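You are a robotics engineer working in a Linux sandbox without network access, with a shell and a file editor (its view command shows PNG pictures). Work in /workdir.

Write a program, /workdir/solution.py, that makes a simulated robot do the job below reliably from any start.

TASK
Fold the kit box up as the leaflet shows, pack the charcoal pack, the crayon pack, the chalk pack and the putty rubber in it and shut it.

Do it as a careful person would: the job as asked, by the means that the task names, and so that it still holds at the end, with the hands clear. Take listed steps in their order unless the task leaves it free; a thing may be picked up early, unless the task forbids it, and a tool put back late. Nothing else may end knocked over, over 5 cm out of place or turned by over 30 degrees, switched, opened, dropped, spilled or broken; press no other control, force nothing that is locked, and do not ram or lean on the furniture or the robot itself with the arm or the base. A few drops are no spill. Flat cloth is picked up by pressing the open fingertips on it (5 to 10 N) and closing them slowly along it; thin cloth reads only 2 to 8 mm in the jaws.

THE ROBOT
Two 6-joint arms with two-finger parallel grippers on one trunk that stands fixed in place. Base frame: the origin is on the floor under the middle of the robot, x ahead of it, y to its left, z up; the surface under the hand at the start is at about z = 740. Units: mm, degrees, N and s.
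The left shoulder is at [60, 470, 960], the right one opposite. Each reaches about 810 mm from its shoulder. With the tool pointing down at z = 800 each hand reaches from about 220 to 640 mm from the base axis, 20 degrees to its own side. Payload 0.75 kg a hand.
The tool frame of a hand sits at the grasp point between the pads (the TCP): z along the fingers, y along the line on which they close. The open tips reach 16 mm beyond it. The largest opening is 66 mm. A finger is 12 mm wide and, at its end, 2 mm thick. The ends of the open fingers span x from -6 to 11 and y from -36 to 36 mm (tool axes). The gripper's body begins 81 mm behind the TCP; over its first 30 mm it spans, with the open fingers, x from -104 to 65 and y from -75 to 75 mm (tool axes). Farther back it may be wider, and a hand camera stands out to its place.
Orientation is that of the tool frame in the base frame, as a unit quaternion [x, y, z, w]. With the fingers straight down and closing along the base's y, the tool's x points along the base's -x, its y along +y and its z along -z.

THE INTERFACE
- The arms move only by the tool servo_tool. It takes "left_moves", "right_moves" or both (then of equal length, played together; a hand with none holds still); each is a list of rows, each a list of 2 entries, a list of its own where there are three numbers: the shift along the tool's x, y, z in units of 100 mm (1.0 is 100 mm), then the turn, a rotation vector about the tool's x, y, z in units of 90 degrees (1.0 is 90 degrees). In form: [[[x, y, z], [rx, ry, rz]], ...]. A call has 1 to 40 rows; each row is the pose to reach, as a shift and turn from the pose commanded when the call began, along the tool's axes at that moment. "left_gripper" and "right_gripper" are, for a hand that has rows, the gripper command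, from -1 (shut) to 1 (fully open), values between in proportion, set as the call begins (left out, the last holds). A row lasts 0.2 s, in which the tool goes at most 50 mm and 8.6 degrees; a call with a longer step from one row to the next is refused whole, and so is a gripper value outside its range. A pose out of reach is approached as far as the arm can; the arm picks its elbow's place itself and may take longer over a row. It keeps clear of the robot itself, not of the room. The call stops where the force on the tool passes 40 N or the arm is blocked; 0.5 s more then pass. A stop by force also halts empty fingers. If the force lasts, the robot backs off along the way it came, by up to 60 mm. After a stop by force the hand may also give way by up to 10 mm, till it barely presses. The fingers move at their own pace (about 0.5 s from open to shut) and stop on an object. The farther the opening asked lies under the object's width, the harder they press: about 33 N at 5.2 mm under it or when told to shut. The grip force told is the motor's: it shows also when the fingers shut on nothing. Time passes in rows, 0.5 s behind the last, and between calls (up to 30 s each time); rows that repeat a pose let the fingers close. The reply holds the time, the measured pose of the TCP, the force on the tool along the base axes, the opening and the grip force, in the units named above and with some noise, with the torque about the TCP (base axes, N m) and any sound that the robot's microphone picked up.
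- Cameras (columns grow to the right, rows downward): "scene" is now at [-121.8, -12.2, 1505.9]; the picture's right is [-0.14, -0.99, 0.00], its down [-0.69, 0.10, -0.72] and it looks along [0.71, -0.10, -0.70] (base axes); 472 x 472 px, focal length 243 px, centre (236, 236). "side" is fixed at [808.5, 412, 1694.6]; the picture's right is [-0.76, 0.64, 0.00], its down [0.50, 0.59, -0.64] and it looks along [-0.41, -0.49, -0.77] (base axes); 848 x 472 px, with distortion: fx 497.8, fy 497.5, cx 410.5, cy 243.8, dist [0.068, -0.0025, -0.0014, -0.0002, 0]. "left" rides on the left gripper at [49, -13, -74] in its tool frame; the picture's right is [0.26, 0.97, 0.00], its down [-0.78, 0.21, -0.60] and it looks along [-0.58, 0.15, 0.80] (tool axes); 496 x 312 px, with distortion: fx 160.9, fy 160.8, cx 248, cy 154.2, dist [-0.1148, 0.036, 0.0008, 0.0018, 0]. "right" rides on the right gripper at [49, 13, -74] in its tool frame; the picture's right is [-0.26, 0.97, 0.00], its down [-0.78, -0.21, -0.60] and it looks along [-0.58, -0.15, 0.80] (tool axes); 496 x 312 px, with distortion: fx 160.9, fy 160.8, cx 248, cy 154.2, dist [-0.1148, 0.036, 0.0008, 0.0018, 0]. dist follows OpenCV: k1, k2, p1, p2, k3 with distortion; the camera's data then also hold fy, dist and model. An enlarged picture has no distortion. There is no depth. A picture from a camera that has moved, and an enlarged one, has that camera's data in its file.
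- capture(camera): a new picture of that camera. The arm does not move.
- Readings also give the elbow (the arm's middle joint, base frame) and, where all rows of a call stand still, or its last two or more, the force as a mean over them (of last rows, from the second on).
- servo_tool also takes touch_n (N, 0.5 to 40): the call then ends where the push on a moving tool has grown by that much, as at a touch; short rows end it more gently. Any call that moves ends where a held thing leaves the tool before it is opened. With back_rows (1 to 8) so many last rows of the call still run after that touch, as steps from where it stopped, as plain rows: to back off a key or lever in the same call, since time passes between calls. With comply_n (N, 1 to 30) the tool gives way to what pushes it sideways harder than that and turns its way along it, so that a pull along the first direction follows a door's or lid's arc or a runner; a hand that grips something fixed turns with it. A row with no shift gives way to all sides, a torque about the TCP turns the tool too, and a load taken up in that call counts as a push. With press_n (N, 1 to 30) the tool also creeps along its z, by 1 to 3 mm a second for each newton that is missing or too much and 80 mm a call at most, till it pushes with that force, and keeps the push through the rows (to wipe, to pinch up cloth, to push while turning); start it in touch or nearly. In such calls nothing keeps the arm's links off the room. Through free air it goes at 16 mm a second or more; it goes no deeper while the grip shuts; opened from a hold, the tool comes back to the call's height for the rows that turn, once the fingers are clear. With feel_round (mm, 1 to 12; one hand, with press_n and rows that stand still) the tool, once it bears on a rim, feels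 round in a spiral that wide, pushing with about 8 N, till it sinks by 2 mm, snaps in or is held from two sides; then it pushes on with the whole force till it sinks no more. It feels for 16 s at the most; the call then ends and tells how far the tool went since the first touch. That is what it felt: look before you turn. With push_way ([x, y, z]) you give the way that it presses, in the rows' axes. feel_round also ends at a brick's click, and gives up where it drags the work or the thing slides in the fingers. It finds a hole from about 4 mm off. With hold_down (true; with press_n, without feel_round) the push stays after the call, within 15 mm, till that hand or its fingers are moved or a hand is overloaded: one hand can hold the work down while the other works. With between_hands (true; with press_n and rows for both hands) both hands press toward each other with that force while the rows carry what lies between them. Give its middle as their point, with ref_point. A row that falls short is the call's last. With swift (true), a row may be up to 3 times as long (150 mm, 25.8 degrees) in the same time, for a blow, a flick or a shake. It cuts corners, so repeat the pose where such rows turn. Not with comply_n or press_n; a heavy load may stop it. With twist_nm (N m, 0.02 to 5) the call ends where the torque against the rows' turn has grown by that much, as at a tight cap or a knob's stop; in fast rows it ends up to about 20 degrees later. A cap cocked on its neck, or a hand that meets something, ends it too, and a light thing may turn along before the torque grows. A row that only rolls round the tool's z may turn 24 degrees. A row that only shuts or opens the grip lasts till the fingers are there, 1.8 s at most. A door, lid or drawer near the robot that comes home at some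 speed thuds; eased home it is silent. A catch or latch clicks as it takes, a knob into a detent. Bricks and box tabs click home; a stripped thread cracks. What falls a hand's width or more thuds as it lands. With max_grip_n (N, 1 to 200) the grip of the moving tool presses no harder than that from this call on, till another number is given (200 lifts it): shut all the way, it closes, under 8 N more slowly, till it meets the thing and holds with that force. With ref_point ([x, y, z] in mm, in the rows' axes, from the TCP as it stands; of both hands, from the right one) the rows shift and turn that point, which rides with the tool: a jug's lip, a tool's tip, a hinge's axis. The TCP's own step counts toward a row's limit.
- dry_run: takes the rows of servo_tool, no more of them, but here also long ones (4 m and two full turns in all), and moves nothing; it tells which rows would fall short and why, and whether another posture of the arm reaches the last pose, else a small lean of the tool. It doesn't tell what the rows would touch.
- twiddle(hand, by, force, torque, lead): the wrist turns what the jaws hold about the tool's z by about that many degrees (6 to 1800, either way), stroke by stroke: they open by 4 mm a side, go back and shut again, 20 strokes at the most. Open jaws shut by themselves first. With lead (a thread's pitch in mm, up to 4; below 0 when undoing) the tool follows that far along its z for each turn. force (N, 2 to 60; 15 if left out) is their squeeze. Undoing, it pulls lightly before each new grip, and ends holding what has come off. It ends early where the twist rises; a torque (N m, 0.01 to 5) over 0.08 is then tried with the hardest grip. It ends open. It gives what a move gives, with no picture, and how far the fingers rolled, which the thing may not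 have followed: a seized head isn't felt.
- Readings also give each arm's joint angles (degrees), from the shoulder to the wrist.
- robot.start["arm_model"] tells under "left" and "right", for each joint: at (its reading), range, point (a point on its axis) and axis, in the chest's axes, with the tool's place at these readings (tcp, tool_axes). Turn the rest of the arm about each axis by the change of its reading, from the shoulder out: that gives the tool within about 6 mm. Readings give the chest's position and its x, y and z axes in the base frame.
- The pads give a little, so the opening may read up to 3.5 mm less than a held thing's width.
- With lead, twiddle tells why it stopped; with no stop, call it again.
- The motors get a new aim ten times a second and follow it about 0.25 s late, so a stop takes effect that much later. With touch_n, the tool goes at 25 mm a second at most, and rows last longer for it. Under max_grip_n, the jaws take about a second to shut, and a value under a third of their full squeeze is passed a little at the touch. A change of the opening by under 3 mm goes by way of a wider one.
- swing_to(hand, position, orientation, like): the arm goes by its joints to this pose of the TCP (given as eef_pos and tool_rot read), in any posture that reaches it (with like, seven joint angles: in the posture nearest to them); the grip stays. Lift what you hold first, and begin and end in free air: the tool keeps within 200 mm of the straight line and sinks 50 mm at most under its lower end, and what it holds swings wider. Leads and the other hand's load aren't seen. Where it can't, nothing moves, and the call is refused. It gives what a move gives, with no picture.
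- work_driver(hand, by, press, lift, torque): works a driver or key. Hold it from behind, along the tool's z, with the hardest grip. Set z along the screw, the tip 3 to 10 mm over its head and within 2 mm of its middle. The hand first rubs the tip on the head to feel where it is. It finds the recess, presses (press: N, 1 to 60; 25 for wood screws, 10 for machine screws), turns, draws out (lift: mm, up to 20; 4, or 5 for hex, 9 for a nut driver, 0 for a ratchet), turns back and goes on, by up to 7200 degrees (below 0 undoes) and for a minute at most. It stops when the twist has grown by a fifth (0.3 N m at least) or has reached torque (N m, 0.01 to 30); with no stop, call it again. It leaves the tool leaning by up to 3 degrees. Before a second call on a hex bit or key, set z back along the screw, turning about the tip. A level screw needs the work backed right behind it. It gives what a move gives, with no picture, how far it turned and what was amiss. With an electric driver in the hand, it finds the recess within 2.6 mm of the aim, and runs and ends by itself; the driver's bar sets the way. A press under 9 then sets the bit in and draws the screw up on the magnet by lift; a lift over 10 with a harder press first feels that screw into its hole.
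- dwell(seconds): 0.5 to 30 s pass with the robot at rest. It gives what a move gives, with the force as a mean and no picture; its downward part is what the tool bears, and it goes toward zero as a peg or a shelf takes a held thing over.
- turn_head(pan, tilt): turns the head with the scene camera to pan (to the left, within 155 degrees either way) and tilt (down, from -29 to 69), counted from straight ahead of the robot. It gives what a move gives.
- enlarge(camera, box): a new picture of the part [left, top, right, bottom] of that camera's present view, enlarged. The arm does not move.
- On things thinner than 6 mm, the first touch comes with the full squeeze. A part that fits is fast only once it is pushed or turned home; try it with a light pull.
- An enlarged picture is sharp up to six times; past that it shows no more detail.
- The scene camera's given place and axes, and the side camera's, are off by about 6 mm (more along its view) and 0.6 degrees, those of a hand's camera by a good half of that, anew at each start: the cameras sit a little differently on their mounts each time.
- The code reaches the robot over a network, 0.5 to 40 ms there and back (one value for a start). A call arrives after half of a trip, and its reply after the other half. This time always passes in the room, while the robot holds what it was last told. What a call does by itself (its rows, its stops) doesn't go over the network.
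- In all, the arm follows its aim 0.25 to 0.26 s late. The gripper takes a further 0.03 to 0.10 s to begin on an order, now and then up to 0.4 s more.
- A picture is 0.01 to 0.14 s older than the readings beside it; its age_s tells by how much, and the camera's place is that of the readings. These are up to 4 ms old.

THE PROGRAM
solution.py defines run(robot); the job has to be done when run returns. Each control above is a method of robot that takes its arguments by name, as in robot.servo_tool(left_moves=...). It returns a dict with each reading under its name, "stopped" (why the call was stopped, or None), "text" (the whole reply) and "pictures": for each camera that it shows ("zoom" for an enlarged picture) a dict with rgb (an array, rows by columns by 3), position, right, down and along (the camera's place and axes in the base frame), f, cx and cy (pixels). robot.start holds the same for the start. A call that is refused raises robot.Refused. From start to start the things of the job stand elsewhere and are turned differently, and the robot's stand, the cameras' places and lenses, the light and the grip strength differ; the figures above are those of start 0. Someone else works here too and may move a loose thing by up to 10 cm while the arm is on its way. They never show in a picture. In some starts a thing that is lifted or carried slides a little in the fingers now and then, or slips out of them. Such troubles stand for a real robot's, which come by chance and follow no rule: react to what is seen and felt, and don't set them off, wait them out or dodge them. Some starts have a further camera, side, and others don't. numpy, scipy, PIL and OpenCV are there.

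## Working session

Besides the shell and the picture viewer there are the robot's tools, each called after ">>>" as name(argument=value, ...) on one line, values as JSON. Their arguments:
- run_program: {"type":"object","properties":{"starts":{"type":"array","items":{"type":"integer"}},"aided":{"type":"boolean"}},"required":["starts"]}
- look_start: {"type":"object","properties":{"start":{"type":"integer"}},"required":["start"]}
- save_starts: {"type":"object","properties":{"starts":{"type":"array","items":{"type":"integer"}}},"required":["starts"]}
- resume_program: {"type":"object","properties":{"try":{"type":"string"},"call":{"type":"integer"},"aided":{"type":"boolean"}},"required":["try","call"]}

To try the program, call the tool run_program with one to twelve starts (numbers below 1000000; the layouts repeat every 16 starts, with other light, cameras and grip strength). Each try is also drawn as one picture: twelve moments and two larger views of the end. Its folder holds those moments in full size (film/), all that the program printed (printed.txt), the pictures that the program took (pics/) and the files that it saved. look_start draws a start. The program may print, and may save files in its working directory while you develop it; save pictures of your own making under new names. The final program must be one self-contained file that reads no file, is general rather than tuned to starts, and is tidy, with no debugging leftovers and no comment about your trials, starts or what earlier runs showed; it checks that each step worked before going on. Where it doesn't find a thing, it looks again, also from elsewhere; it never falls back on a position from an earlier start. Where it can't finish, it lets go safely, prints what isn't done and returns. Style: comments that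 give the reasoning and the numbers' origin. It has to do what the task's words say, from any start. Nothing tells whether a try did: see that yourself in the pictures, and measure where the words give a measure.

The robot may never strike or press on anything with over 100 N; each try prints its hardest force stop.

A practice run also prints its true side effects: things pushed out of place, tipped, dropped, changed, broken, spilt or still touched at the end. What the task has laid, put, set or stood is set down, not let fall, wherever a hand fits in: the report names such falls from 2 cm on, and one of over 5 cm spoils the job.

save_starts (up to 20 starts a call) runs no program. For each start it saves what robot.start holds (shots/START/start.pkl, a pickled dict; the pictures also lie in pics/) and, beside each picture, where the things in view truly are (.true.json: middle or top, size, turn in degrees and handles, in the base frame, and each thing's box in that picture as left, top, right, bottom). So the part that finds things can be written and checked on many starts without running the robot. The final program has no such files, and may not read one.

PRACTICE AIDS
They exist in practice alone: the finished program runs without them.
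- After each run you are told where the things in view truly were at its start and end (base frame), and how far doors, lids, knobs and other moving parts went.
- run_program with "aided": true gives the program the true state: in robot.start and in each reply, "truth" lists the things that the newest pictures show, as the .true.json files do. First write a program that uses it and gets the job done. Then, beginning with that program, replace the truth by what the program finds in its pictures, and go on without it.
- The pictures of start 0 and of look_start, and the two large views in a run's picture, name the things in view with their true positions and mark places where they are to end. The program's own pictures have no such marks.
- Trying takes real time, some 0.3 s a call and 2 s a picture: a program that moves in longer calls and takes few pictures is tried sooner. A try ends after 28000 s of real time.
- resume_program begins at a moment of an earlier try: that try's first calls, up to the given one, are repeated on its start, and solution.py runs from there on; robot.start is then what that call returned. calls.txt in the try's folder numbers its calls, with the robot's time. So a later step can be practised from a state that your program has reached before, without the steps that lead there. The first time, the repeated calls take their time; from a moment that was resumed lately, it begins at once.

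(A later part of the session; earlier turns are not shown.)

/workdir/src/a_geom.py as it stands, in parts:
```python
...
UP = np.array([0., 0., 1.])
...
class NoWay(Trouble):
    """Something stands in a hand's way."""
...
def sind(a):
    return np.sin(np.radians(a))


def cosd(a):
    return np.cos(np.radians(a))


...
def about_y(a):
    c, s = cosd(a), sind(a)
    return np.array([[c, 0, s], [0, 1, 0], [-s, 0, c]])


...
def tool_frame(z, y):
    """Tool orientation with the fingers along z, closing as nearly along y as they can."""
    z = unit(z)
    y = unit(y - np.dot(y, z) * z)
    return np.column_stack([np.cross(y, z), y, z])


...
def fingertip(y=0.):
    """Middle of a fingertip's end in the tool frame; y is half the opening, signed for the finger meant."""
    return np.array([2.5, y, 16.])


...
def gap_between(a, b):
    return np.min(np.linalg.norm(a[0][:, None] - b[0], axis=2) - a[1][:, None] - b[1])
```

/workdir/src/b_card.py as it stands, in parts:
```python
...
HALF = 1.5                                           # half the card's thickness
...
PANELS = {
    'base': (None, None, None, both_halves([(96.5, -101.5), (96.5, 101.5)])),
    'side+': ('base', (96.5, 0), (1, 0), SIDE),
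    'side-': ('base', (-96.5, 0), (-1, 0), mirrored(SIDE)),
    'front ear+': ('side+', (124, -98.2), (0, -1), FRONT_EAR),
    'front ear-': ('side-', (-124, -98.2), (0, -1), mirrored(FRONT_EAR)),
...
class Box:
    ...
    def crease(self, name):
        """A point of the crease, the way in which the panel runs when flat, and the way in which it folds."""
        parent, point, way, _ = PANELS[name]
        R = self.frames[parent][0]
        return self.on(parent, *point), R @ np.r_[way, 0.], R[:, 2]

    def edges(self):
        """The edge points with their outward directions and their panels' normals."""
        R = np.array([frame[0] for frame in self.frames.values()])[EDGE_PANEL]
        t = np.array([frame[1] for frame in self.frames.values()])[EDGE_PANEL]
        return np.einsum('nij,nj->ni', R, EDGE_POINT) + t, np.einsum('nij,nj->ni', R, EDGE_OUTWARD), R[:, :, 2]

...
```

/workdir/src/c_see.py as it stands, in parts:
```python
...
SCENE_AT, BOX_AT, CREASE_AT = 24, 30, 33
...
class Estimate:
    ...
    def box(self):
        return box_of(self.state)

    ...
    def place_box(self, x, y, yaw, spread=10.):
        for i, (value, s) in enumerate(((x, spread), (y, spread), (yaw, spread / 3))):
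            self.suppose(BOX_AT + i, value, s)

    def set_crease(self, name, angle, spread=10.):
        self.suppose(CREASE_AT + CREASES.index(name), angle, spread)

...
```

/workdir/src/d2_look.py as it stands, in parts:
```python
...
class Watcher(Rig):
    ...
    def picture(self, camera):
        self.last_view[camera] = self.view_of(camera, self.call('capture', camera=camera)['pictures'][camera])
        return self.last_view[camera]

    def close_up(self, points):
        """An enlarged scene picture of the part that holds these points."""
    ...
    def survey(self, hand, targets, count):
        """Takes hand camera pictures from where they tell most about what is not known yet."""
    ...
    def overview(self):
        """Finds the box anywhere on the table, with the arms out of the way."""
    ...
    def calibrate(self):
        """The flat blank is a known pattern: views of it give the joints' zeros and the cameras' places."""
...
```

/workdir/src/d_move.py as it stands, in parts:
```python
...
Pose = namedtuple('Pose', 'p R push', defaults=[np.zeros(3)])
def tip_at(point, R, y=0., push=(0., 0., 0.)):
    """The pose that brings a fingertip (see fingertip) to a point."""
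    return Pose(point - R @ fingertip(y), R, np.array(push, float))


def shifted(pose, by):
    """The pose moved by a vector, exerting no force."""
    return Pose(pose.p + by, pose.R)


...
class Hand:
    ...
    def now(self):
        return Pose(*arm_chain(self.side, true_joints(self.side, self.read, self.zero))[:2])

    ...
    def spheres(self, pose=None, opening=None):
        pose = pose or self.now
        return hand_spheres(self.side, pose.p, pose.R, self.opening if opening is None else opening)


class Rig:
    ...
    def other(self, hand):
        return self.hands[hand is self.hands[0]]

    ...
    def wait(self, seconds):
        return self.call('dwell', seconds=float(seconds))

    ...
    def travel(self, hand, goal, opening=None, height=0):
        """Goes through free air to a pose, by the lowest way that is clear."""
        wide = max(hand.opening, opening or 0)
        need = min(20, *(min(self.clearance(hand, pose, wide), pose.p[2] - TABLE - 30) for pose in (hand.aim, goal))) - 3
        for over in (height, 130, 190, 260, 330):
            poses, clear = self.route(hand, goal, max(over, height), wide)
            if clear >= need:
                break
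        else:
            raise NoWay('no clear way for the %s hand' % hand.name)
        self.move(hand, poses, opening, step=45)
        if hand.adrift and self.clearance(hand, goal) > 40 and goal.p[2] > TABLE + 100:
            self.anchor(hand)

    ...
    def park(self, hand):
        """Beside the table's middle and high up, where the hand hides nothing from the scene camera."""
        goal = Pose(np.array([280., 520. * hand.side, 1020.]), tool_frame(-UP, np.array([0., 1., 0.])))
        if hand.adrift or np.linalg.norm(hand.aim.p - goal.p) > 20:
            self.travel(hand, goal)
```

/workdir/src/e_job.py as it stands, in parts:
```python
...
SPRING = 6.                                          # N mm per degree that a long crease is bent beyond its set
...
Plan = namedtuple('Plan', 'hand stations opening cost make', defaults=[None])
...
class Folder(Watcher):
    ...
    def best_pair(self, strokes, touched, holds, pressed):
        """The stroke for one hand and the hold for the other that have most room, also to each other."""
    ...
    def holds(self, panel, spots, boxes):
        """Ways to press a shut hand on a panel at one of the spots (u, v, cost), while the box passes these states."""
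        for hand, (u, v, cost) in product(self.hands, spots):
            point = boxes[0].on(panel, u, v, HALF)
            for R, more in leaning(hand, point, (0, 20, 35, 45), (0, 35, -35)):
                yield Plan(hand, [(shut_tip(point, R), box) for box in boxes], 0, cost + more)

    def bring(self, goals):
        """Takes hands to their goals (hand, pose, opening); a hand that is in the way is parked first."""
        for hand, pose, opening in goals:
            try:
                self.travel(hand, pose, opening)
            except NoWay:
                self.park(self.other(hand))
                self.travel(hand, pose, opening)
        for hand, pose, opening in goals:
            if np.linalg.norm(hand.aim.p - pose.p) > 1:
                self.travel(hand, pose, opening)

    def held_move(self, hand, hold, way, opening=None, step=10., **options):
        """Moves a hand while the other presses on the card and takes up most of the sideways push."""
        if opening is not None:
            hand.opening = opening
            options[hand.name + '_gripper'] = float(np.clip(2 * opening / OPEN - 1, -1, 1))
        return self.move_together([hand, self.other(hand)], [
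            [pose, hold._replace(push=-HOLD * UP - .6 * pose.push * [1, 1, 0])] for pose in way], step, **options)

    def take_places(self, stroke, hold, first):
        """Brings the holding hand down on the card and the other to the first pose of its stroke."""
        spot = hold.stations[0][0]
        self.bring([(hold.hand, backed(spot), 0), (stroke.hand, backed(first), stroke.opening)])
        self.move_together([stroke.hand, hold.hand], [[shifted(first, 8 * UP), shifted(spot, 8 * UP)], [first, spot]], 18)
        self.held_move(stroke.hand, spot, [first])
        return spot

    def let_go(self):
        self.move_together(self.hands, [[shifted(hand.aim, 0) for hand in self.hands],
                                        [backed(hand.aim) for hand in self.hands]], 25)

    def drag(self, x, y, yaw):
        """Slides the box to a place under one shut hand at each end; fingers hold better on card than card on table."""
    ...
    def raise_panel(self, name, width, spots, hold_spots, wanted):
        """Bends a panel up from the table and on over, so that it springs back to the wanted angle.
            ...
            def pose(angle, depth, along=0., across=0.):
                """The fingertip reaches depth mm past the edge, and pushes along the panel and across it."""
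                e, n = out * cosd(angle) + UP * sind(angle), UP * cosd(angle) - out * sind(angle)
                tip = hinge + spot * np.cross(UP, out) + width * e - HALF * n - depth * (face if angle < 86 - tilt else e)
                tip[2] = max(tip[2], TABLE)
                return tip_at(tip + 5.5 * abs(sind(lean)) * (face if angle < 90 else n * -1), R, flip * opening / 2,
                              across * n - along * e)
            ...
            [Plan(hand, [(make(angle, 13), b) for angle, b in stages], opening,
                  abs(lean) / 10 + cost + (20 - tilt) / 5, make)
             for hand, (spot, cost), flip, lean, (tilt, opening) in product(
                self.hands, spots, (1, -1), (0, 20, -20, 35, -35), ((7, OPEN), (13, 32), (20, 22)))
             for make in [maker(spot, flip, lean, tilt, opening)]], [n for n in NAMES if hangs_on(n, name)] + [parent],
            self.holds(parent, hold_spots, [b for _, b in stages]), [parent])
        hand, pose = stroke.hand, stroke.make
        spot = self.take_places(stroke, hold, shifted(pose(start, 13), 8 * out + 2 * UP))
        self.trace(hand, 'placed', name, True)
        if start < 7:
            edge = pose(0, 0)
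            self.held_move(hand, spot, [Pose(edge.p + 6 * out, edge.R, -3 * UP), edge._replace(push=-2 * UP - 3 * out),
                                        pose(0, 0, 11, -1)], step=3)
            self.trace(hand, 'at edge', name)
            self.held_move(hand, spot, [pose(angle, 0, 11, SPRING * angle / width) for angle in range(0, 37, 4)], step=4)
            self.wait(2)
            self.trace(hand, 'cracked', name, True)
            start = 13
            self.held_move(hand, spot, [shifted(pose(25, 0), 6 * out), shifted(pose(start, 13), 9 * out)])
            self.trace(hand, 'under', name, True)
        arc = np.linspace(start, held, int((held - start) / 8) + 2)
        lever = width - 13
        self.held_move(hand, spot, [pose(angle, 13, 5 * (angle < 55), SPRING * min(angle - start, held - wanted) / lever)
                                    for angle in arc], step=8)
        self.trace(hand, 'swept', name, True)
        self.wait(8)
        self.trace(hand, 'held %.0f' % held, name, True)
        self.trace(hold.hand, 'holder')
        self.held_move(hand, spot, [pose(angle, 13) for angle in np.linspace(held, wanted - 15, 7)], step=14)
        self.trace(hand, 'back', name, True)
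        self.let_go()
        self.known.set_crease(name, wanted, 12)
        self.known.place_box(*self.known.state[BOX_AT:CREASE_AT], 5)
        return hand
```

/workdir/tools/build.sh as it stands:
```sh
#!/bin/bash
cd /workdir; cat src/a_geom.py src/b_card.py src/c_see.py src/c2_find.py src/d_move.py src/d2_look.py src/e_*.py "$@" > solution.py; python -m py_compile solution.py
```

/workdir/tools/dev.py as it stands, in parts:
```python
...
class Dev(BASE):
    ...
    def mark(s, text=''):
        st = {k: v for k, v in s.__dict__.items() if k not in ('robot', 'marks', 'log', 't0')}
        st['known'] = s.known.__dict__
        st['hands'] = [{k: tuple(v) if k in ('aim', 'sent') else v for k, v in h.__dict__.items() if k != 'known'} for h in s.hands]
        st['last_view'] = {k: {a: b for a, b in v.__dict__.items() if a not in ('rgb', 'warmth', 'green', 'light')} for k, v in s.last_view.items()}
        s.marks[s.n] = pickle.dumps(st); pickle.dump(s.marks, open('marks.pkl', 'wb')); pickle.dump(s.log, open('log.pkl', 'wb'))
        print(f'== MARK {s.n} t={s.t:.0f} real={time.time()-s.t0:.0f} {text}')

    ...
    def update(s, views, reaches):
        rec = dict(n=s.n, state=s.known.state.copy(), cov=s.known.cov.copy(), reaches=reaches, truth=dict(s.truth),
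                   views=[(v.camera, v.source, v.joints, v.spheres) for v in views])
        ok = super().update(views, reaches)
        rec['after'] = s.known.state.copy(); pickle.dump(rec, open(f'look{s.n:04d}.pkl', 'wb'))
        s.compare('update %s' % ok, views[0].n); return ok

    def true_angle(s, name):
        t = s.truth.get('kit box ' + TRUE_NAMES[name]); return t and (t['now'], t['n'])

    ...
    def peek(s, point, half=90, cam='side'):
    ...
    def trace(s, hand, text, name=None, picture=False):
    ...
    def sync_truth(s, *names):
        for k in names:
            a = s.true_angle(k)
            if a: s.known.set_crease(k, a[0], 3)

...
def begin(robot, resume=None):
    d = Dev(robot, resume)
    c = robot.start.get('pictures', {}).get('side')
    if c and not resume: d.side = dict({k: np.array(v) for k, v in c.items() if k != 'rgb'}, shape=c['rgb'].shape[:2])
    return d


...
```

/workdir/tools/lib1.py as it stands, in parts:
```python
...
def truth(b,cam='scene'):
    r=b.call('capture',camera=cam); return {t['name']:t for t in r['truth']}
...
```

>>> resume_program(try="025_start4", call=50, aided=true)

```text
start 4: the program ran to its end; ended at 173 s after 27 calls; force stops 0; side effects: none; picture: runs/029_start4/film.png
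truly, at the start (base frame, mm): kit box middle [412.0, 35.0, 741.0], turned -165.0 degrees; charcoal pack middle [512.0, 430.0, 749.0], turned -65.0 degrees; kit box inside top [413.0, 33.0, 743.0], turned -165.0 degrees; crayon pack middle [650.0, 365.0, 748.0], turned 138.0 degrees; chalk pack middle [631.0, -557.0, 750.0], turned 45.0 degrees; putty rubber middle [500.0, -499.0, 749.0], turned 42.0 degrees; kit box front wall middle [378.0, 158.0, 741.0], turned to -0.0 degrees (shut 90.0, open 0.0); kit box wall top middle [370.0, 187.0, 741.0], turned to -0.0 degrees (shut 90.0, open 0.0); kit box right lid wing middle [371.0, -241.0, 741.0], turned to 0.0 degrees (shut 90.0, open 0.0); kit box right back ear middle [328.0, -121.0, 741.0], turned to 0.0 degrees (shut 90.0, open 0.0); kit box inner wall middle [362.0, 215.0, 741.0], turned to 0.0 degrees (shut 90.0, open 0.0); kit box lid middle [479.0, -207.0, 741.0], turned to 0.0 degrees (shut 90.0, open 0.0); kit box left front ear middle [497.0, 190.0, 741.0], turned to -0.0 degrees (shut 90.0, open 0.0); kit box back wall middle [447.0, -89.0, 741.0], turned to -0.0 degrees (shut 90.0, open 0.0); kit box right front ear middle [260.0, 125.0, 741.0], turned to -0.0 degrees (shut 90.0, open 0.0); kit box left side middle [531.0, 68.0, 741.0], turned to 0.0 degrees (shut 90.0, open 0.0)
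truly, at the end (base frame, mm): kit box middle [409.0, 75.0, 741.0], turned -177.0 degrees; charcoal pack middle [512.0, 430.0, 749.0], turned -65.0 degrees; kit box inside top [409.0, 73.0, 743.0], turned -177.0 degrees; crayon pack middle [650.0, 365.0, 748.0], turned 138.0 degrees; chalk pack middle [631.0, -557.0, 750.0], turned 45.0 degrees; putty rubber middle [500.0, -499.0, 749.0], turned 42.0 degrees; kit box left side middle [532.0, 80.0, 742.0], turned to 0.1 degrees (shut 90.0, open 0.0); kit box right side middle [286.0, 69.0, 744.0], turned to 5.0 degrees (shut 90.0, open 0.0); kit box front wall middle [403.0, 203.0, 742.0], turned to 0.0 degrees (shut 90.0, open 0.0); kit box back wall middle [415.0, -54.0, 741.0], turned to 0.0 degrees (shut 90.0, open 0.0); kit box right back ear middle [292.0, -59.0, 744.0], turned to 0.0 degrees (shut 90.0, open 0.0); kit box wall top middle [402.0, 233.0, 742.0], turned to 0.2 degrees (shut 90.0, open 0.0); kit box left front ear middle [526.0, 208.0, 742.0], turned to 0.0 degrees (shut 90.0, open 0.0); kit box left back ear middle [538.0, -47.0, 742.0], turned to 0.0 degrees (shut 90.0, open 0.0); kit box inner wall middle [400.0, 262.0, 742.0], turned to -0.0 degrees (shut 90.0, open 0.0); kit box right front ear middle [280.0, 196.0, 744.0], turned to 0.0 degrees (shut 90.0, open 0.0)
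truly, parts that move: kit box front wall turns from 90 (shut) to 0 (open) degrees: -0 at the start, -0 to -0 on the way, 0 at the end; kit box wall top turns from 90 (shut) to 0 (open) degrees: -0 at the start, -0 to 0.2 on the way, 0.2 at the end; kit box right lid wing turns from 90 (shut) to 0 (open) degrees: 0 at the start, 0 to 0 on the way, 0 at the end; kit box right back ear turns from 90 (shut) to 0 (open) degrees: 0 at the start, 0 to 0 on the way, 0 at the end; kit box inner wall turns from 90 (shut) to 0 (open) degrees: 0 at the start, 0 to 0 on the way, -0 at the end; kit box lid turns from 90 (shut) to 0 (open) degrees: 0 at the start, 0 to 0 on the way, 0 at the end; kit box left front ear turns from 90 (shut) to 0 (open) degrees: -0 at the start, -0 to -0 on the way, 0 at the end; kit box back wall turns from 90 (shut) to 0 (open) degrees: -0 at the start, -0 to -0 on the way, 0 at the end
^^^^^^^^^
  File "solution.py", line 761, in travel
    self.move(hand, poses, opening, step=45)
    ~~~~~~~~~^^^^^^^^^^^^^^^^^^^^^^^^^^^^^^^
  File "solution.py", line 681, in move
    return self.move_together([hand], [[pose] for pose in way], step, **options)
           ~~~~~~~~~~~~~~~~~~^^^^^^^^^^^^^^^^^^^^^^^^^^^^^^^^^^^^^^^^^^^^^^^^^^^
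  File "solution.py", line 703, in move_together
    raise Trouble(reply['stopped'] or 'a pose was not reached')
<run_path>.Trouble: a pose was not reached
```

```bash
cd /workdir; cat runs/029_start4/trace.txt
```

```text
--- side+ right flip -1 lean 0 tilt 7 P 16
[55] r table: err [ 1.3  1.9 -4. ] F [3.3 7.8 3.4] w 65.8
[57] r at edge: err [-3.   2.2 -2.9] F [14.3 20.   3.2] w 65.8 side+=0 box [409.0, 74.0, 741.0] -177.0 0
[57] l holder: err [-0.1 -0.5 -0. ] F [-1.4 -4.5 20. ] w 0.0
[59] r step 5: err [-2.8  2.8 -5.9] F [ 5.1 -4.6 -6.6] w 65.8 side+=2 box [409.0, 74.0, 741.0] -177.0 0
[61] r step -3: err [-2.7  2.5 -4. ] F [ 4.5 -4.7 -6.2] w 65.8 side+=4 box [409.0, 74.0, 741.0] -177.0 0
[63] r step 10: err [-2.5  2.7 -7.2] F [ 5.  -1.2 -7.5] w 65.8 side+=6 box [409.0, 74.0, 741.0] -177.0 0
[65] r step -3: err [-2.4  2.4 -5.2] F [ 4.9 -2.1 -6.1] w 65.8 side+=8 box [409.0, 74.0, 741.0] -177.0 0
[67] r step 16: err [-1.5  2.6 -9. ] F [ 4.1 -4.9 -8.6] w 65.8 side+=9 box [409.0, 74.0, 741.0] -177.0 0
[69] r step -3: err [-2.   2.7 -7.5] F [ 3.5 -5.9 -8.3] w 65.8 side+=11 box [409.0, 74.0, 741.0] -177.0 0
[71] r step 24: err [ -0.    2.8 -11.8] F [  2.  -10.5  -9.9] w 65.8 side+=14 box [409.0, 74.0, 741.0] -177.0 0
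[73] r step 32: err [  0.9   2.9 -11.1] F [ 7.1  1.7 -9.4] w 65.8 side+=22 box [409.0, 74.0, 741.0] -177.0 0
[75] r rest: err [-0.5 -0.6 -0.5] F [ -8.7 -20.2  -3.8] w 65.8 side+=5 box [409.0, 74.0, 741.0] -177.0 0
--- side- left flip -1 lean 20 tilt 7 P 16
TEXT 77 ['right hand out of reach, approached as far as the arm can: row 17 (row 17: the arm would meet the other arm; short by 3.0 mm and 5.0 degrees)']
Traceback (most recent call last):
  File "solution.py", line 1178, in run
    try: f(robot)
         ~^^^^^^^
  File "solution.py", line 1217, in run
    crack_test(d, 'side-', 53, 0, [(20, v, abs(v) / 5) for v in (0, 30, -30, 60)], L, 7, 66, 16, (5, -3, 10, -3, 16, -3, 24, 32))
    ~~~~~~~~~~^^^^^^^^^^^^^^^^^^^^^^^^^^^^^^^^^^^^^^^^^^^^^^^^^^^^^^^^^^^^^^^^^^^^^^^^^^^^^^^^^^^^^^^^^^^^^^^^^^^^^^^^^^^^^^^^^^^
  File "solution.py", line 1198, in crack_test
    spot_ = self.take_places(stroke, hold, shifted(edge, 7 * out + 2 * UP))
  File "solution.py", line 973, in take_places
    self.bring([(hold.hand, backed(spot), 0), (stroke.hand, backed(first), stroke.opening)])
    ~~~~~~~~~~^^^^^^^^^^^^^^^^^^^^^^^^^^^^^^^^^^^^^^^^^^^^^^^^^^^^^^^^^^^^^^^^^^^^^^^^^^^^^^
  File "solution.py", line 954, in bring
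    self.travel(hand, pose, opening)
    ~~~~~~~~~~~^^^^^^^^^^^^^^^^^^^^^
  File "solution.py", line 761, in travel
    self.move(hand, poses, opening, step=45)
    ~~~~~~~~~^^^^^^^^^^^^^^^^^^^^^^^^^^^^^^^
  File "solution.py", line 681, in move
    return self.move_together([hand], [[pose] for pose in way], step, **options)
           ~~~~~~~~~~~~~~~~~~^^^^^^^^^^^^^^^^^^^^^^^^^^^^^^^^^^^^^^^^^^^^^^^^^^^
  File "solution.py", line 703, in move_together
    raise Trouble(reply['stopped'] or 'a pose was not reached')
<run_path>.Trouble: a pose was not reached
```

```bash
cd /workdir; tail -3 runs/029_start4/calls.txt | cut -c1-600; python - <<'E'
import pickle
s=pickle.load(open('/workdir/shots/4/start.pkl','rb'))
print(s['arm_model']['left'])
E
```

```text
75 167.0 s enlarge
76 168.9 s servo_tool
77 173.3 s servo_tool
{'at': [45.17, 25.54, 0.0, 71.21, 0.04, 84.11, 45.05], 'range': [[-175.0, 175.0], [-104.0, 70.0], [0.0, 0.0], [2.0, 178.0], [-175.0, 175.0], [-105.0, 126.0], [-175.0, 175.0]], 'point': [[60.0, 470.0, -48.1], [60.0, 470.0, 0.0], [60.0, 470.0, 0.0], [189.1, 340.2, 245.0], [329.1, 199.3, 221.5], [399.1, 128.8, 209.8], [397.9, 129.9, 105.0]], 'axis': [[0.0, 0.0, -1.0], [0.7093, 0.705, 0.0], [0.0, 0.0, 0.0], [0.7093, 0.705, 0.0], [-0.7001, 0.7043, 0.1175], [0.7092, 0.705, -0.0007], [0.0111, -0.0101, 0.9999]], 'slides': [False, False, False, False, False, False, False], 'tcp': [396.9, 130.9, 10.0], 'tool_axes': [[-0.9999, 0.0013, 0.0103], [0.0014, 0.9999, 0.0101], [-0.0103, 0.0101, -0.9999]]}
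```

View /workdir/runs/029_start4/film.png

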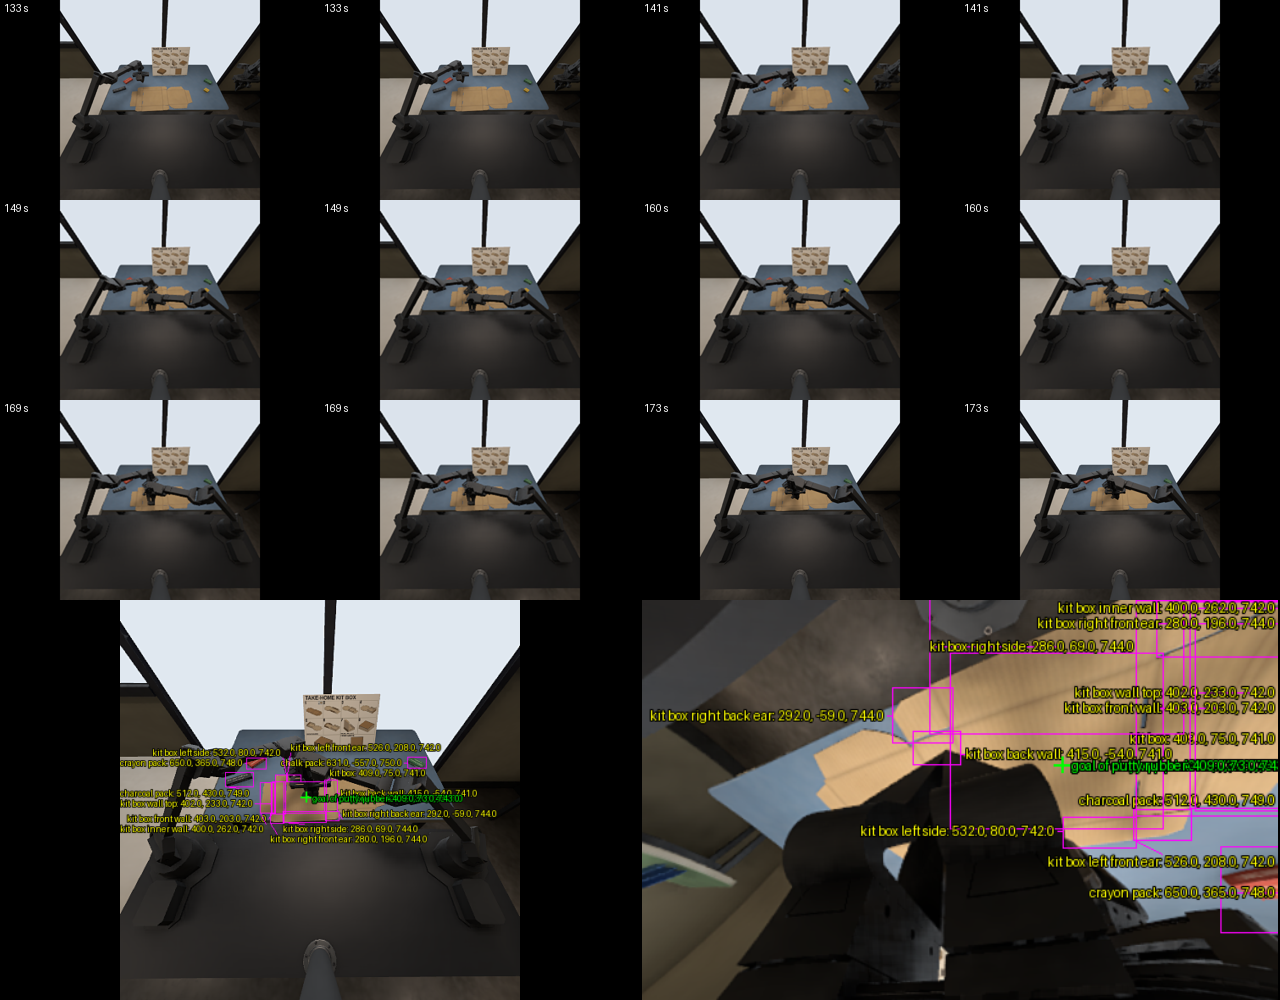

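```bash
cd /workdir; python - <<'E'
s=open('src/d_move.py').read()
s=s.replace('''        wide = max(hand.opening, opening or 0)
        need =''','''        wide = max(hand.opening, opening or 0)
        if gap_between(hand.spheres(goal, wide), self.other(hand).spheres()) < -2:
            raise NoWay('the other hand is in the way')
        need =''')
open('src/d_move.py','w').write(s)
s=open('src/e_job.py').read()
a=s.index("    def bring("); b=s.index("    def held_move(")
s=s[:a]+'''    def bring(self, goals):
        """Takes hands to their goals (hand, pose, opening) in the order that is free, or else parks one first."""
        waiting = list(goals)
        for attempt in range(6):
            for goal in waiting:
                try:
                    self.travel(*goal)
                except NoWay:
                    continue
                waiting = [other for other in waiting if other is not goal]
                break
            else:
                in_the_way = self.other(waiting[attempt % len(waiting)][0])
                self.park(in_the_way)
                waiting = [goal for goal in goals if goal[0] is in_the_way or any(goal is other for other in waiting)]
            if not waiting:
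                return
        raise NoWay("the hands are in each other's way")

'''+s[b:]
a=s.index("        self.trace(hand, 'placed', name, True)")
s=s[:a]+'''        if start < 7:
            edge = pose(0, 0)
            self.held_move(hand, spot, [Pose(edge.p + 6 * out, edge.R, -3 * UP), edge._replace(push=-2 * UP - 3 * out),
                                        pose(0, 0, 16, -1)], step=3)
            self.trace(hand, 'at edge', name)
            given = np.clip((edge.p - hand.now.p) @ out, 0, 6)          # the pad, the card and the other arm give a little
            self.held_move(hand, spot, [pose(angle, 0, 15 + given, 2 + angle / 6) for angle in range(0, 41, 5)], step=5)
            self.wait(2)
            self.trace(hand, 'cracked', name, True)
            start = 10
            self.held_move(hand, spot, [shifted(pose(25, 0), 7 * out), shifted(pose(start, 13), 9 * out)])
            self.trace(hand, 'under', name, True)
        arc = np.linspace(start, held, int((held - start) / 8) + 2)
        lever = width - 13
        force = SPRING * (held - wanted) / lever
        self.held_move(hand, spot, [pose(angle, 13, 6 * (angle < 55), min(2 + (angle - start) / 7, force)) for angle in arc], step=8)
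        for _ in range(4):
            self.trace(hand, 'swept %.1f' % force, name, True)
            miss = (pose(held, 13).p - hand.now.p) @ (UP * cosd(held) - out * sind(held))
            force = np.clip(force + .8 * miss, 0, 22)
            self.held_move(hand, spot, [pose(held, 13, 0, force)] * 7)
        self.trace(hand, 'held %.0f' % held, name, True)
        self.trace(hold.hand, 'holder')
        self.held_move(hand, spot, [pose(angle, 13) for angle in np.linspace(held, wanted - 15, 7)], step=14)
        self.let_go()
        self.known.set_crease(name, wanted, 12)
        self.known.place_box(*self.known.state[BOX_AT:CREASE_AT], 5)
        return hand
'''
open('src/e_job.py','w').write(s)
E
cat > tools/x1.py <<'E'
def check(d, name):
    at = d.known.box.crease(name)[0] + 20 * UP
    d.peek(at); d.sync_truth(name)
    views = [d.picture(k.name) for k in d.hands]
    assert d.update(views, (12, 8, 5, 3)); d.mark(name)

@quiet
def run(robot):
    d = begin(robot, ('025', 50)) if robot.start['t'] else begin(robot)
    if not d.n: d.calibrate()
    d.drag(400, 150, 180); d.overview(); d.update([d.close_up(d.known.box.edges()[0])] + d.survey(d.hands[1], [d.known.box.at(0, 100)], 2), (20, 12, 8, 5, 3)); d.mark('moved')
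    S = [(s, abs(s) / 15) for s in (0, -30, 30, -60, 60)]
    for name, k in (('side+', 1), ('side-', -1)):
        d.raise_panel(name, 53, S, [(k * u, v, abs(v) / 15 + abs(u) / 30) for u in (10, -30) for v in (0, 30, -30, 60, -60)], 90); check(d, name)
    d.raise_panel('flap', 45, S[:3], [(u, v, abs(u) / 15 + (290 - v) / 30) for u in (0, 30, -30) for v in (280, 240, 200)], 98); check(d, 'flap')
    for name, k in (('wing+', 1), ('wing-', -1)):
        d.raise_panel(name, 45, S[:3], [(k * u, v, abs(v - 266) / 15 + abs(u) / 30) for u in (10, -30) for v in (266, 230, 200, 290)], 94); check(d, name)
E
tools/build.sh tools/dev.py tools/x1.py && time python tools/mock2.py 4; grep -E -A3 "Trace|Error|Trouble|MARK" /tmp/mock/trace.txt | grep -v err
```

```text
mock ok, t= 255.9000000000001 calls 172
== MARK 47 t=80 real=11 moved
--
== MARK 72 t=113 real=18 side+
--
== MARK 97 t=150 real=26 side-
--
== MARK 122 t=182 real=34 flap
--
== MARK 147 t=217 real=40 wing+
--
== MARK 172 t=256 real=46 wing-
real	0m48.274s
user	1m11.766s
sys	0m1.654s
```

>>> resume_program(try="025_start4", call=50, aided=true)

```text
start 4: the program ran to its end; ended at 348 s after 139 calls; force stops 0; side effects: none; picture: runs/030_start4/film.png
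truly, at the start (base frame, mm): kit box middle [412.0, 35.0, 741.0], turned -165.0 degrees; charcoal pack middle [512.0, 430.0, 749.0], turned -65.0 degrees; kit box inside top [413.0, 33.0, 743.0], turned -165.0 degrees; crayon pack middle [650.0, 365.0, 748.0], turned 138.0 degrees; chalk pack middle [631.0, -557.0, 750.0], turned 45.0 degrees; putty rubber middle [500.0, -499.0, 749.0], turned 42.0 degrees; kit box front wall middle [378.0, 158.0, 741.0], turned to -0.0 degrees (shut 90.0, open 0.0); kit box wall top middle [370.0, 187.0, 741.0], turned to -0.0 degrees (shut 90.0, open 0.0); kit box right lid wing middle [371.0, -241.0, 741.0], turned to 0.0 degrees (shut 90.0, open 0.0); kit box right back ear middle [328.0, -121.0, 741.0], turned to 0.0 degrees (shut 90.0, open 0.0); kit box inner wall middle [362.0, 215.0, 741.0], turned to 0.0 degrees (shut 90.0, open 0.0); kit box lid middle [479.0, -207.0, 741.0], turned to 0.0 degrees (shut 90.0, open 0.0); kit box left front ear middle [497.0, 190.0, 741.0], turned to -0.0 degrees (shut 90.0, open 0.0); kit box back wall middle [447.0, -89.0, 741.0], turned to -0.0 degrees (shut 90.0, open 0.0); kit box right front ear middle [260.0, 125.0, 741.0], turned to -0.0 degrees (shut 90.0, open 0.0); kit box left side middle [531.0, 68.0, 741.0], turned to 0.0 degrees (shut 90.0, open 0.0)
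truly, at the end (base frame, mm): kit box middle [409.0, 137.0, 742.0], turned -180.0 degrees; charcoal pack middle [512.0, 430.0, 749.0], turned -65.0 degrees; kit box inside top [409.0, 135.0, 743.0], turned -180.0 degrees; crayon pack middle [650.0, 365.0, 748.0], turned 138.0 degrees; chalk pack middle [631.0, -557.0, 750.0], turned 45.0 degrees; putty rubber middle [500.0, -499.0, 749.0], turned 42.0 degrees; kit box lid middle [409.0, -114.0, 741.0], turned to 0.0 degrees (shut 90.0, open 0.0); kit box left lid wing middle [502.0, -118.0, 763.0], turned to 87.5 degrees (shut 90.0, open 0.0); kit box back wall middle [409.0, 9.0, 742.0], turned to -0.0 degrees (shut 90.0, open 0.0); kit box right back ear middle [308.0, 10.0, 768.0], turned to -2.7 degrees (shut 90.0, open 0.0); kit box right lid wing middle [296.0, -118.0, 742.0], turned to 0.9 degrees (shut 90.0, open 0.0); kit box left back ear middle [532.0, 10.0, 742.0], turned to 0.0 degrees (shut 90.0, open 0.0); kit box lid flap middle [409.0, -233.0, 742.0], turned to 0.7 degrees (shut 90.0, open 0.0); kit box right side middle [310.0, 137.0, 768.0], turned to 83.3 degrees (shut 90.0, open 0.0); kit box left side middle [532.0, 137.0, 742.0], turned to 0.0 degrees (shut 90.0, open 0.0); box leaflet middle [839.0, -123.0, 873.0], turned -88.0 degrees
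truly, parts that move: kit box front wall turns from 90 (shut) to 0 (open) degrees: -0 at the start, -0 to 0.2 on the way, 0.1 at the end; kit box wall top turns from 90 (shut) to 0 (open) degrees: -0 at the start, -0 to 0.7 on the way, 0.6 at the end; kit box right lid wing turns from 90 (shut) to 0 (open) degrees: 0 at the start, 0 to 1.2 on the way, 0.9 at the end; kit box right back ear turns from 90 (shut) to 0 (open) degrees: 0 at the start, -16.1 to 0.1 on the way, -2.7 at the end; kit box inner wall turns from 90 (shut) to 0 (open) degrees: 0 at the start, 0 to 0 on the way, -0 at the end; kit box lid turns from 90 (shut) to 0 (open) degrees: 0 at the start, -0.1 to 0.1 on the way, 0 at the end; kit box left front ear turns from 90 (shut) to 0 (open) degrees: -0 at the start, -0 to 0.1 on the way, 0.1 at the end; kit box back wall turns from 90 (shut) to 0 (open) degrees: -0 at the start, -0.1 to 0.1 on the way, -0 at the end
```

```bash
cd /workdir; cat runs/030_start4/trace.txt
```

```text
[64] update True box [403.2 142.3] -179.5 true [405.0, 141.0] -180.0 tilt 0
== MARK 64 t=161 real=22 moved
[69] r at edge: err [-2.1  2.  -1.9] F [8.5 6.6 3.3] w 66.0
[72] r cracked: err [  3.2   3.7 -13.2] F [ 8.7  2.3 -7.1] w 66.0 side+=26 box [406.0, 140.0, 741.0] -179.0 0
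[74] r under: err [ 1.   0.6 -0.7] F [-1.  -2.1  3. ] w 66.0 side+=9 box [406.0, 140.0, 741.0] -179.0 0
[76] r swept 9.1: err [ 8.5 -2.9 -0.2] F [14.9 15.1 13.6] w 66.0 side+=137 box [407.0, 140.0, 741.0] -180.0 0
[78] r swept 12.3: err [ 7.5 -2.7 -1.2] F [ 9.   6.4 11.9] w 66.0 side+=139 box [407.0, 140.0, 741.0] -180.0 0
[80] r swept 14.3: err [ 6.8 -2.7 -2. ] F [10.7 12.2 12.4] w 66.0 side+=141 box [407.0, 140.0, 741.0] -180.0 0
[82] r swept 15.6: err [ 6.6 -2.7 -2.3] F [ 8.6  4.8 13.5] w 66.0 side+=142 box [407.0, 140.0, 741.0] -180.0 0
[84] r held 151: err [ 6.3 -2.7 -2.5] F [ 5.7  0.5 14.1] w 66.0 side+=142 box [407.0, 140.0, 741.0] -180.0 0
[84] l holder: err [-2.3  0.4 -0.2] F [-2.9 -1.4 18.1] w 0.0
[89] update True box [405.1 143.4] -179.4 true [406.0, 141.0] -179.0 tilt 0 | side+ 84/84 | front ear+ 0/-3 | back ear+ -0/-3
== MARK 89 t=199 real=66 side+
[94] l at edge: err [ 1.1 -0.6  1.8] F [-13.7   4.2  -3.5] w 66.1
[97] l cracked: err [ 13.8   1.4 -12.3] F [-11.7   6.5  -3.7] w 65.6 side-=0 box [403.0, 142.0, 741.0] -178.0 0
[99] l under: err [0.2 0.3 1.7] F [12.9 -7.1  4.6] w 65.2 side-=0 box [404.0, 142.0, 741.0] -178.0 0
[101] l swept 9.1: err [  6.3  -3.2 -10. ] F [-8.7  4.6 -2.5] w 65.5 side-=0 box [401.0, 143.0, 741.0] -177.0 0
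[103] l swept 0.0: err [ 4.1 -0.8 -6. ] F [-0.6  1.1 -4.3] w 65.5 side-=0 box [401.0, 143.0, 741.0] -177.0 0
[105] l swept 0.0: err [ 3.8 -0.8 -5.6] F [-1.3  1.  -4.5] w 65.5 side-=0 box [401.0, 143.0, 741.0] -177.0 0
[107] l swept 0.0: err [ 3.5 -0.4 -5. ] F [-1.4  1.3 -3.1] w 65.5 side-=0 box [401.0, 143.0, 741.0] -177.0 0
[109] l held 151: err [ 3.1 -0.4 -4.4] F [-1.5  2.1 -3.8] w 65.5 side-=0 box [401.0, 143.0, 741.0] -177.0 0
[109] r holder: err [ 1.2 -3.  -2. ] F [ 1.5 -1.  16.8] w 0.0
[114] update True box [399.8 142. ] -176.5 true [401.0, 142.0] -177.0 tilt 0 | side+ 84/83 | back ear+ -0/-3
== MARK 114 t=239 real=117 side-
[119] r at edge: err [-0.2 -2.3  0.1] F [9.3 9.  3.3] w 23.1
[122] r cracked: err [ 3.  -8.9  0.5] F [ 0.5  1.2 -5.9] w 22.0 flap=0 box [401.0, 141.0, 742.0] -177.0 0
[124] r under: err [0.9 0.8 0.1] F [0.8 0.2 4.4] w 22.0 flap=0 box [401.0, 141.0, 741.0] -177.0 0
[126] r swept 12.3: err [ 5.1  1.2 -9. ] F [7.5 4.1 2.9] w 22.0 flap=1 box [401.0, 141.0, 742.0] -177.0 0
[128] r swept 5.7: err [ 4.3  0.3 -8.6] F [4.2 2.9 0.4] w 22.0 flap=1 box [401.0, 141.0, 741.0] -177.0 0
[130] r swept 0.0: err [ 2.6 -0.8 -7.5] F [-0.6 -0.3 -1.7] w 22.0 flap=1 box [401.0, 141.0, 741.0] -177.0 0
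[132] r swept 0.0: err [ 2.4 -0.9 -7.3] F [-0.5 -0.7  0.1] w 22.0 flap=1 box [401.0, 141.0, 741.0] -177.0 0
[134] r held 163: err [ 2.1 -1.  -7.1] F [-1.  -1.  -1.3] w 22.0 flap=1 box [401.0, 141.0, 741.0] -177.0 0
[134] l holder: err [ 0.7  2.9 -1.8] F [-2.9  4.4 16.4] w 0.2
[139] update True box [399.2 142. ] -176.4 true [401.0, 141.0] -177.0 tilt 0 | side+ 84/83 | back ear+ -0/-3
== MARK 139 t=275 real=162 flap
[144] r at edge: err [-2.9 -0.1  0.9] F [8.6 5.4 3.3] w 32.7
[147] r cracked: err [-9.2  2.4  1. ] F [ 1.3  1.1 -5.1] w 32.1 wing+=1 box [401.0, 140.0, 742.0] -177.0 0
[149] r under: err [-0.4  0.5  0.3] F [3.5 4.5 4.7] w 32.1 wing+=1 box [401.0, 140.0, 742.0] -177.0 0
[151] r swept 11.8: err [ 1.3  4.5 -6.5] F [5.7 3.3 4.6] w 32.1 wing+=1 box [401.0, 140.0, 742.0] -177.0 0
[153] r swept 7.4: err [ 0.7  3.4 -5.8] F [4.5 2.7 3.7] w 32.1 wing+=1 box [401.0, 140.0, 742.0] -177.0 0
[155] r swept 3.4: err [ 0.4  3.  -5.5] F [3.6 3.5 1.4] w 32.1 wing+=1 box [401.0, 140.0, 742.0] -177.0 0
[157] r swept 0.0: err [-1.1  1.4 -4.4] F [ 0.4  0.9 -0.4] w 32.1 wing+=1 box [401.0, 140.0, 742.0] -177.0 0
[159] r held 157: err [-1.2  1.2 -4.3] F [0.1 0.9 0.7] w 32.1 wing+=1 box [401.0, 140.0, 742.0] -177.0 0
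[159] l holder: err [-0.7  1.8 -0.3] F [ 1.6 -4.2 18.3] w 0.2
[164] update True box [398.3 141.7] -176.3 true [401.0, 141.0] -177.0 tilt 0 | side+ 84/83 | back ear+ -0/-3
== MARK 164 t=312 real=219 wing+
[169] r at edge: err [-0.3  1.4 -1.2] F [-24.1  -7.1  -4.7] w 66.0
[172] r cracked: err [ 13.5  -3.4 -11.9] F [-14.1  -7.3  -3.9] w 66.0 wing-=4 box [406.0, 137.0, 742.0] -179.0 0
[174] r under: err [ 0.4 -0.7  0.9] F [14.8  7.6  2.9] w 66.0 wing-=4 box [406.0, 137.0, 742.0] -178.0 0
[176] r swept 11.8: err [-1.   0.7  3. ] F [-9.  -3.   6.3] w 66.0 wing-=141 box [409.0, 136.0, 742.0] 180.0 0
[178] r swept 14.3: err [0.  0.9 1.9] F [-7.  -2.3  5.8] w 66.0 wing-=144 box [409.0, 136.0, 742.0] 180.0 0
[180] r swept 15.7: err [0.7 0.9 0.9] F [-8.2 -3.   4.1] w 66.0 wing-=147 box [409.0, 136.0, 742.0] 180.0 0
[182] r swept 16.1: err [1.1 0.9 0.4] F [-7.  -2.7  4.6] w 66.0 wing-=148 box [409.0, 136.0, 742.0] 180.0 0
[184] r held 157: err [ 1.5  0.8 -0.2] F [-7.2 -2.4  3.6] w 66.0 wing-=149 box [409.0, 136.0, 742.0] 180.0 0
[184] l holder: err [ 3.7  4.4 -1.4] F [ 2.8  1.8 16.5] w 0.2
[189] update True box [405.5 137.8] -179.3 true [409.0, 137.0] -180.0 tilt 0 | side+ 84/83 | back ear+ -0/-3 | wing- 88/88
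== MARK 189 t=348 real=277 wing-
```

```bash
cd /workdir; cat > tools/x1.py <<'E'
def probe(self, name, width, hold_spots, variants):
    box, parent = self.known.box, PANELS[name][0]
    hinge, out, _ = box.crease(name)
    def maker(flip, lean, tilt, opening):
        R = tool_frame(-out * sind(tilt) - UP * cosd(tilt), flip * (out * cosd(tilt) - UP * sind(tilt))) @ about_y(lean)
        def pose(r, z, P=0., V=0.):
            return tip_at(hinge + (width + r) * out + (z - HALF + 5.5 * abs(sind(lean))) * UP, R, flip * opening / 2, V * UP - P * out)
        return pose
    stroke, hold = self.best_pair([Plan(hand, [(maker(flip, l, t, 66)(0, 0), box) for l, t in ((0, 7), (0, 35), (25, 7), (-25, 7))], 66, 0, flip) for hand, flip in product(self.hands[1:], (1, -1))],
        [name, parent], self.holds(parent, hold_spots, [box]), [parent])
    hand, flip = stroke.hand, stroke.make
    spot = self.take_places(stroke, hold, maker(flip, 0, 7, 66)(8, 10))
    for lean, tilt, P, V in variants:
        pose = maker(flip, lean, tilt, 66); text = f'lean {lean} tilt {tilt} P {P} V {V}:'
        def where():
            d = hand.now.p + hand.now.R @ fingertip(flip * hand.width / 2) - (pose(0, 0).p + pose(0, 0).R @ fingertip(flip * 33))
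            return d @ out, d[2]
        self.held_move(hand, spot, [pose(8, 12), pose(6, 3), pose(6, 0, 0, -5)], step=12)
        z0 = where()[1]; text += f' table z {z0:.1f} |'
        self.held_move(hand, spot, [pose(0, 0, 2, V), pose(0, 0, P, V)], step=3)
        text += ' (%.1f %.1f)' % (where()[0], where()[1] - z0)
        for up in np.arange(1, 16, 1.5):
            self.held_move(hand, spot, [pose(0, min(up, 4), P, max(up - 4, 0) * .7)])
            r, z = where(); text += ' (%.1f %.1f)' % (r, z - z0)
            if z - z0 > 4.5 or r < -6: break
        self.peek(hand.now.p + hand.now.R @ fingertip(flip * 33), 40); a = self.true_angle(name); t = self.truth.get('kit box')
        print(self.n, text, 'angle', a, t and t['centre'][:2], 'w', hand.width)
        self.held_move(hand, spot, [shifted(hand.aim, 0), pose(10, 12)])
    self.let_go()

@quiet
def run(robot):
    d = begin(robot, ('030', 64)) if robot.start['t'] else begin(robot)
    if not d.n: d.calibrate(); d.drag(400, 150, 180)
    probe(d, 'flap', 45, [(u, v, abs(u) / 5 + (270 - v) / 10) for u in (0, 20) for v in (260, 230, 200)],
          [(0, 7, 6, -3), (0, 7, 12, -3), (0, 7, 12, -8), (0, 20, 6, -3), (0, 20, 12, -6), (0, 35, 6, -3), (0, 35, 12, -6), (25, 7, 6, -3), (25, 7, 12, -6), (-25, 7, 6, -3), (-25, 7, 12, -6), (0, 4, 12, -6), (0, 7, 18, -8)])
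E
tools/build.sh tools/dev.py tools/x1.py && time python tools/mock2.py 4; tail -3 /tmp/mock/trace.txt
```

```text
mock ok, t= 164.69999999999993 calls 147
134 lean -25 tilt 7 P 12 V -6: table z 1.3 | (-3.8 0.0) (-4.7 0.0) (-7.4 4.8) angle None None w 66.0
140 lean 0 tilt 4 P 12 V -6: table z 3.5 | (-4.4 0.0) (-5.1 0.0) (-7.3 1.8) angle None None w 66.0
145 lean 0 tilt 7 P 18 V -8: table z 3.5 | (-6.5 0.0) (-7.6 0.0) angle None None w 66.0
real	0m20.035s
user	0m30.883s
sys	0m0.956s
```

>>> resume_program(try="030_start4", call=64, aided=true)

```text
start 4: the program ran to its end; ended at 310 s after 167 calls; force stops 0; side effects: none; picture: runs/031_start4/film.png
truly, at the start (base frame, mm): kit box middle [412.0, 35.0, 741.0], turned -165.0 degrees; charcoal pack middle [512.0, 430.0, 749.0], turned -65.0 degrees; kit box inside top [413.0, 33.0, 743.0], turned -165.0 degrees; crayon pack middle [650.0, 365.0, 748.0], turned 138.0 degrees; chalk pack middle [631.0, -557.0, 750.0], turned 45.0 degrees; putty rubber middle [500.0, -499.0, 749.0], turned 42.0 degrees; kit box front wall middle [378.0, 158.0, 741.0], turned to -0.0 degrees (shut 90.0, open 0.0); kit box wall top middle [370.0, 187.0, 741.0], turned to -0.0 degrees (shut 90.0, open 0.0); kit box right lid wing middle [371.0, -241.0, 741.0], turned to 0.0 degrees (shut 90.0, open 0.0); kit box right back ear middle [328.0, -121.0, 741.0], turned to 0.0 degrees (shut 90.0, open 0.0); kit box inner wall middle [362.0, 215.0, 741.0], turned to 0.0 degrees (shut 90.0, open 0.0); kit box lid middle [479.0, -207.0, 741.0], turned to 0.0 degrees (shut 90.0, open 0.0); kit box left front ear middle [497.0, 190.0, 741.0], turned to -0.0 degrees (shut 90.0, open 0.0); kit box back wall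 middle [447.0, -89.0, 741.0], turned to -0.0 degrees (shut 90.0, open 0.0); kit box right front ear middle [260.0, 125.0, 741.0], turned to -0.0 degrees (shut 90.0, open 0.0); kit box left side middle [531.0, 68.0, 741.0], turned to 0.0 degrees (shut 90.0, open 0.0)
truly, at the end (base frame, mm): kit box middle [401.0, 143.0, 742.0], turned -178.0 degrees; charcoal pack middle [512.0, 430.0, 749.0], turned -65.0 degrees; kit box inside top [401.0, 141.0, 743.0], turned -178.0 degrees; crayon pack middle [650.0, 365.0, 748.0], turned 138.0 degrees; chalk pack middle [631.0, -557.0, 750.0], turned 45.0 degrees; putty rubber middle [500.0, -499.0, 749.0], turned 42.0 degrees; kit box lid middle [410.0, -108.0, 741.0], turned to 0.0 degrees (shut 90.0, open 0.0); kit box lid flap middle [413.0, -226.0, 742.0], turned to 1.1 degrees (shut 90.0, open 0.0); kit box right lid wing middle [297.0, -115.0, 742.0], turned to 0.2 degrees (shut 90.0, open 0.0); kit box back wall middle [405.0, 15.0, 742.0], turned to -0.0 degrees (shut 90.0, open 0.0); kit box left lid wing middle [523.0, -108.0, 742.0], turned to 0.2 degrees (shut 90.0, open 0.0); kit box right back ear middle [282.0, 12.0, 742.0], turned to 0.1 degrees (shut 90.0, open 0.0); kit box left back ear middle [528.0, 20.0, 742.0], turned to -0.0 degrees (shut 90.0, open 0.0); kit box right side middle [278.0, 139.0, 742.0], turned to 0.0 degrees (shut 90.0, open 0.0); kit box left side middle [524.0, 147.0, 742.0], turned to 0.1 degrees (shut 90.0, open 0.0); kit box front wall middle [397.0, 271.0, 741.0], turned to -0.0 degrees (shut 90.0, open 0.0)
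truly, parts that move: kit box front wall turns from 90 (shut) to 0 (open) degrees: -0 at the start, -0 to -0 on the way, -0 at the end; kit box wall top turns from 90 (shut) to 0 (open) degrees: -0 at the start, -0 to 0.7 on the way, 0.7 at the end; kit box right lid wing turns from 90 (shut) to 0 (open) degrees: 0 at the start, 0 to 0.2 on the way, 0.2 at the end; kit box right back ear turns from 90 (shut) to 0 (open) degrees: 0 at the start, 0 to 0.1 on the way, 0.1 at the end; kit box inner wall turns from 90 (shut) to 0 (open) degrees: 0 at the start, 0 to 0 on the way, -0 at the end; kit box lid turns from 90 (shut) to 0 (open) degrees: 0 at the start, 0 to 0.1 on the way, 0 at the end; kit box left front ear turns from 90 (shut) to 0 (open) degrees: -0 at the start, -0 to 0.1 on the way, 0.1 at the end; kit box back wall turns from 90 (shut) to 0 (open) degrees: -0 at the start, -0.1 to -0 on the way, -0 at the end
```

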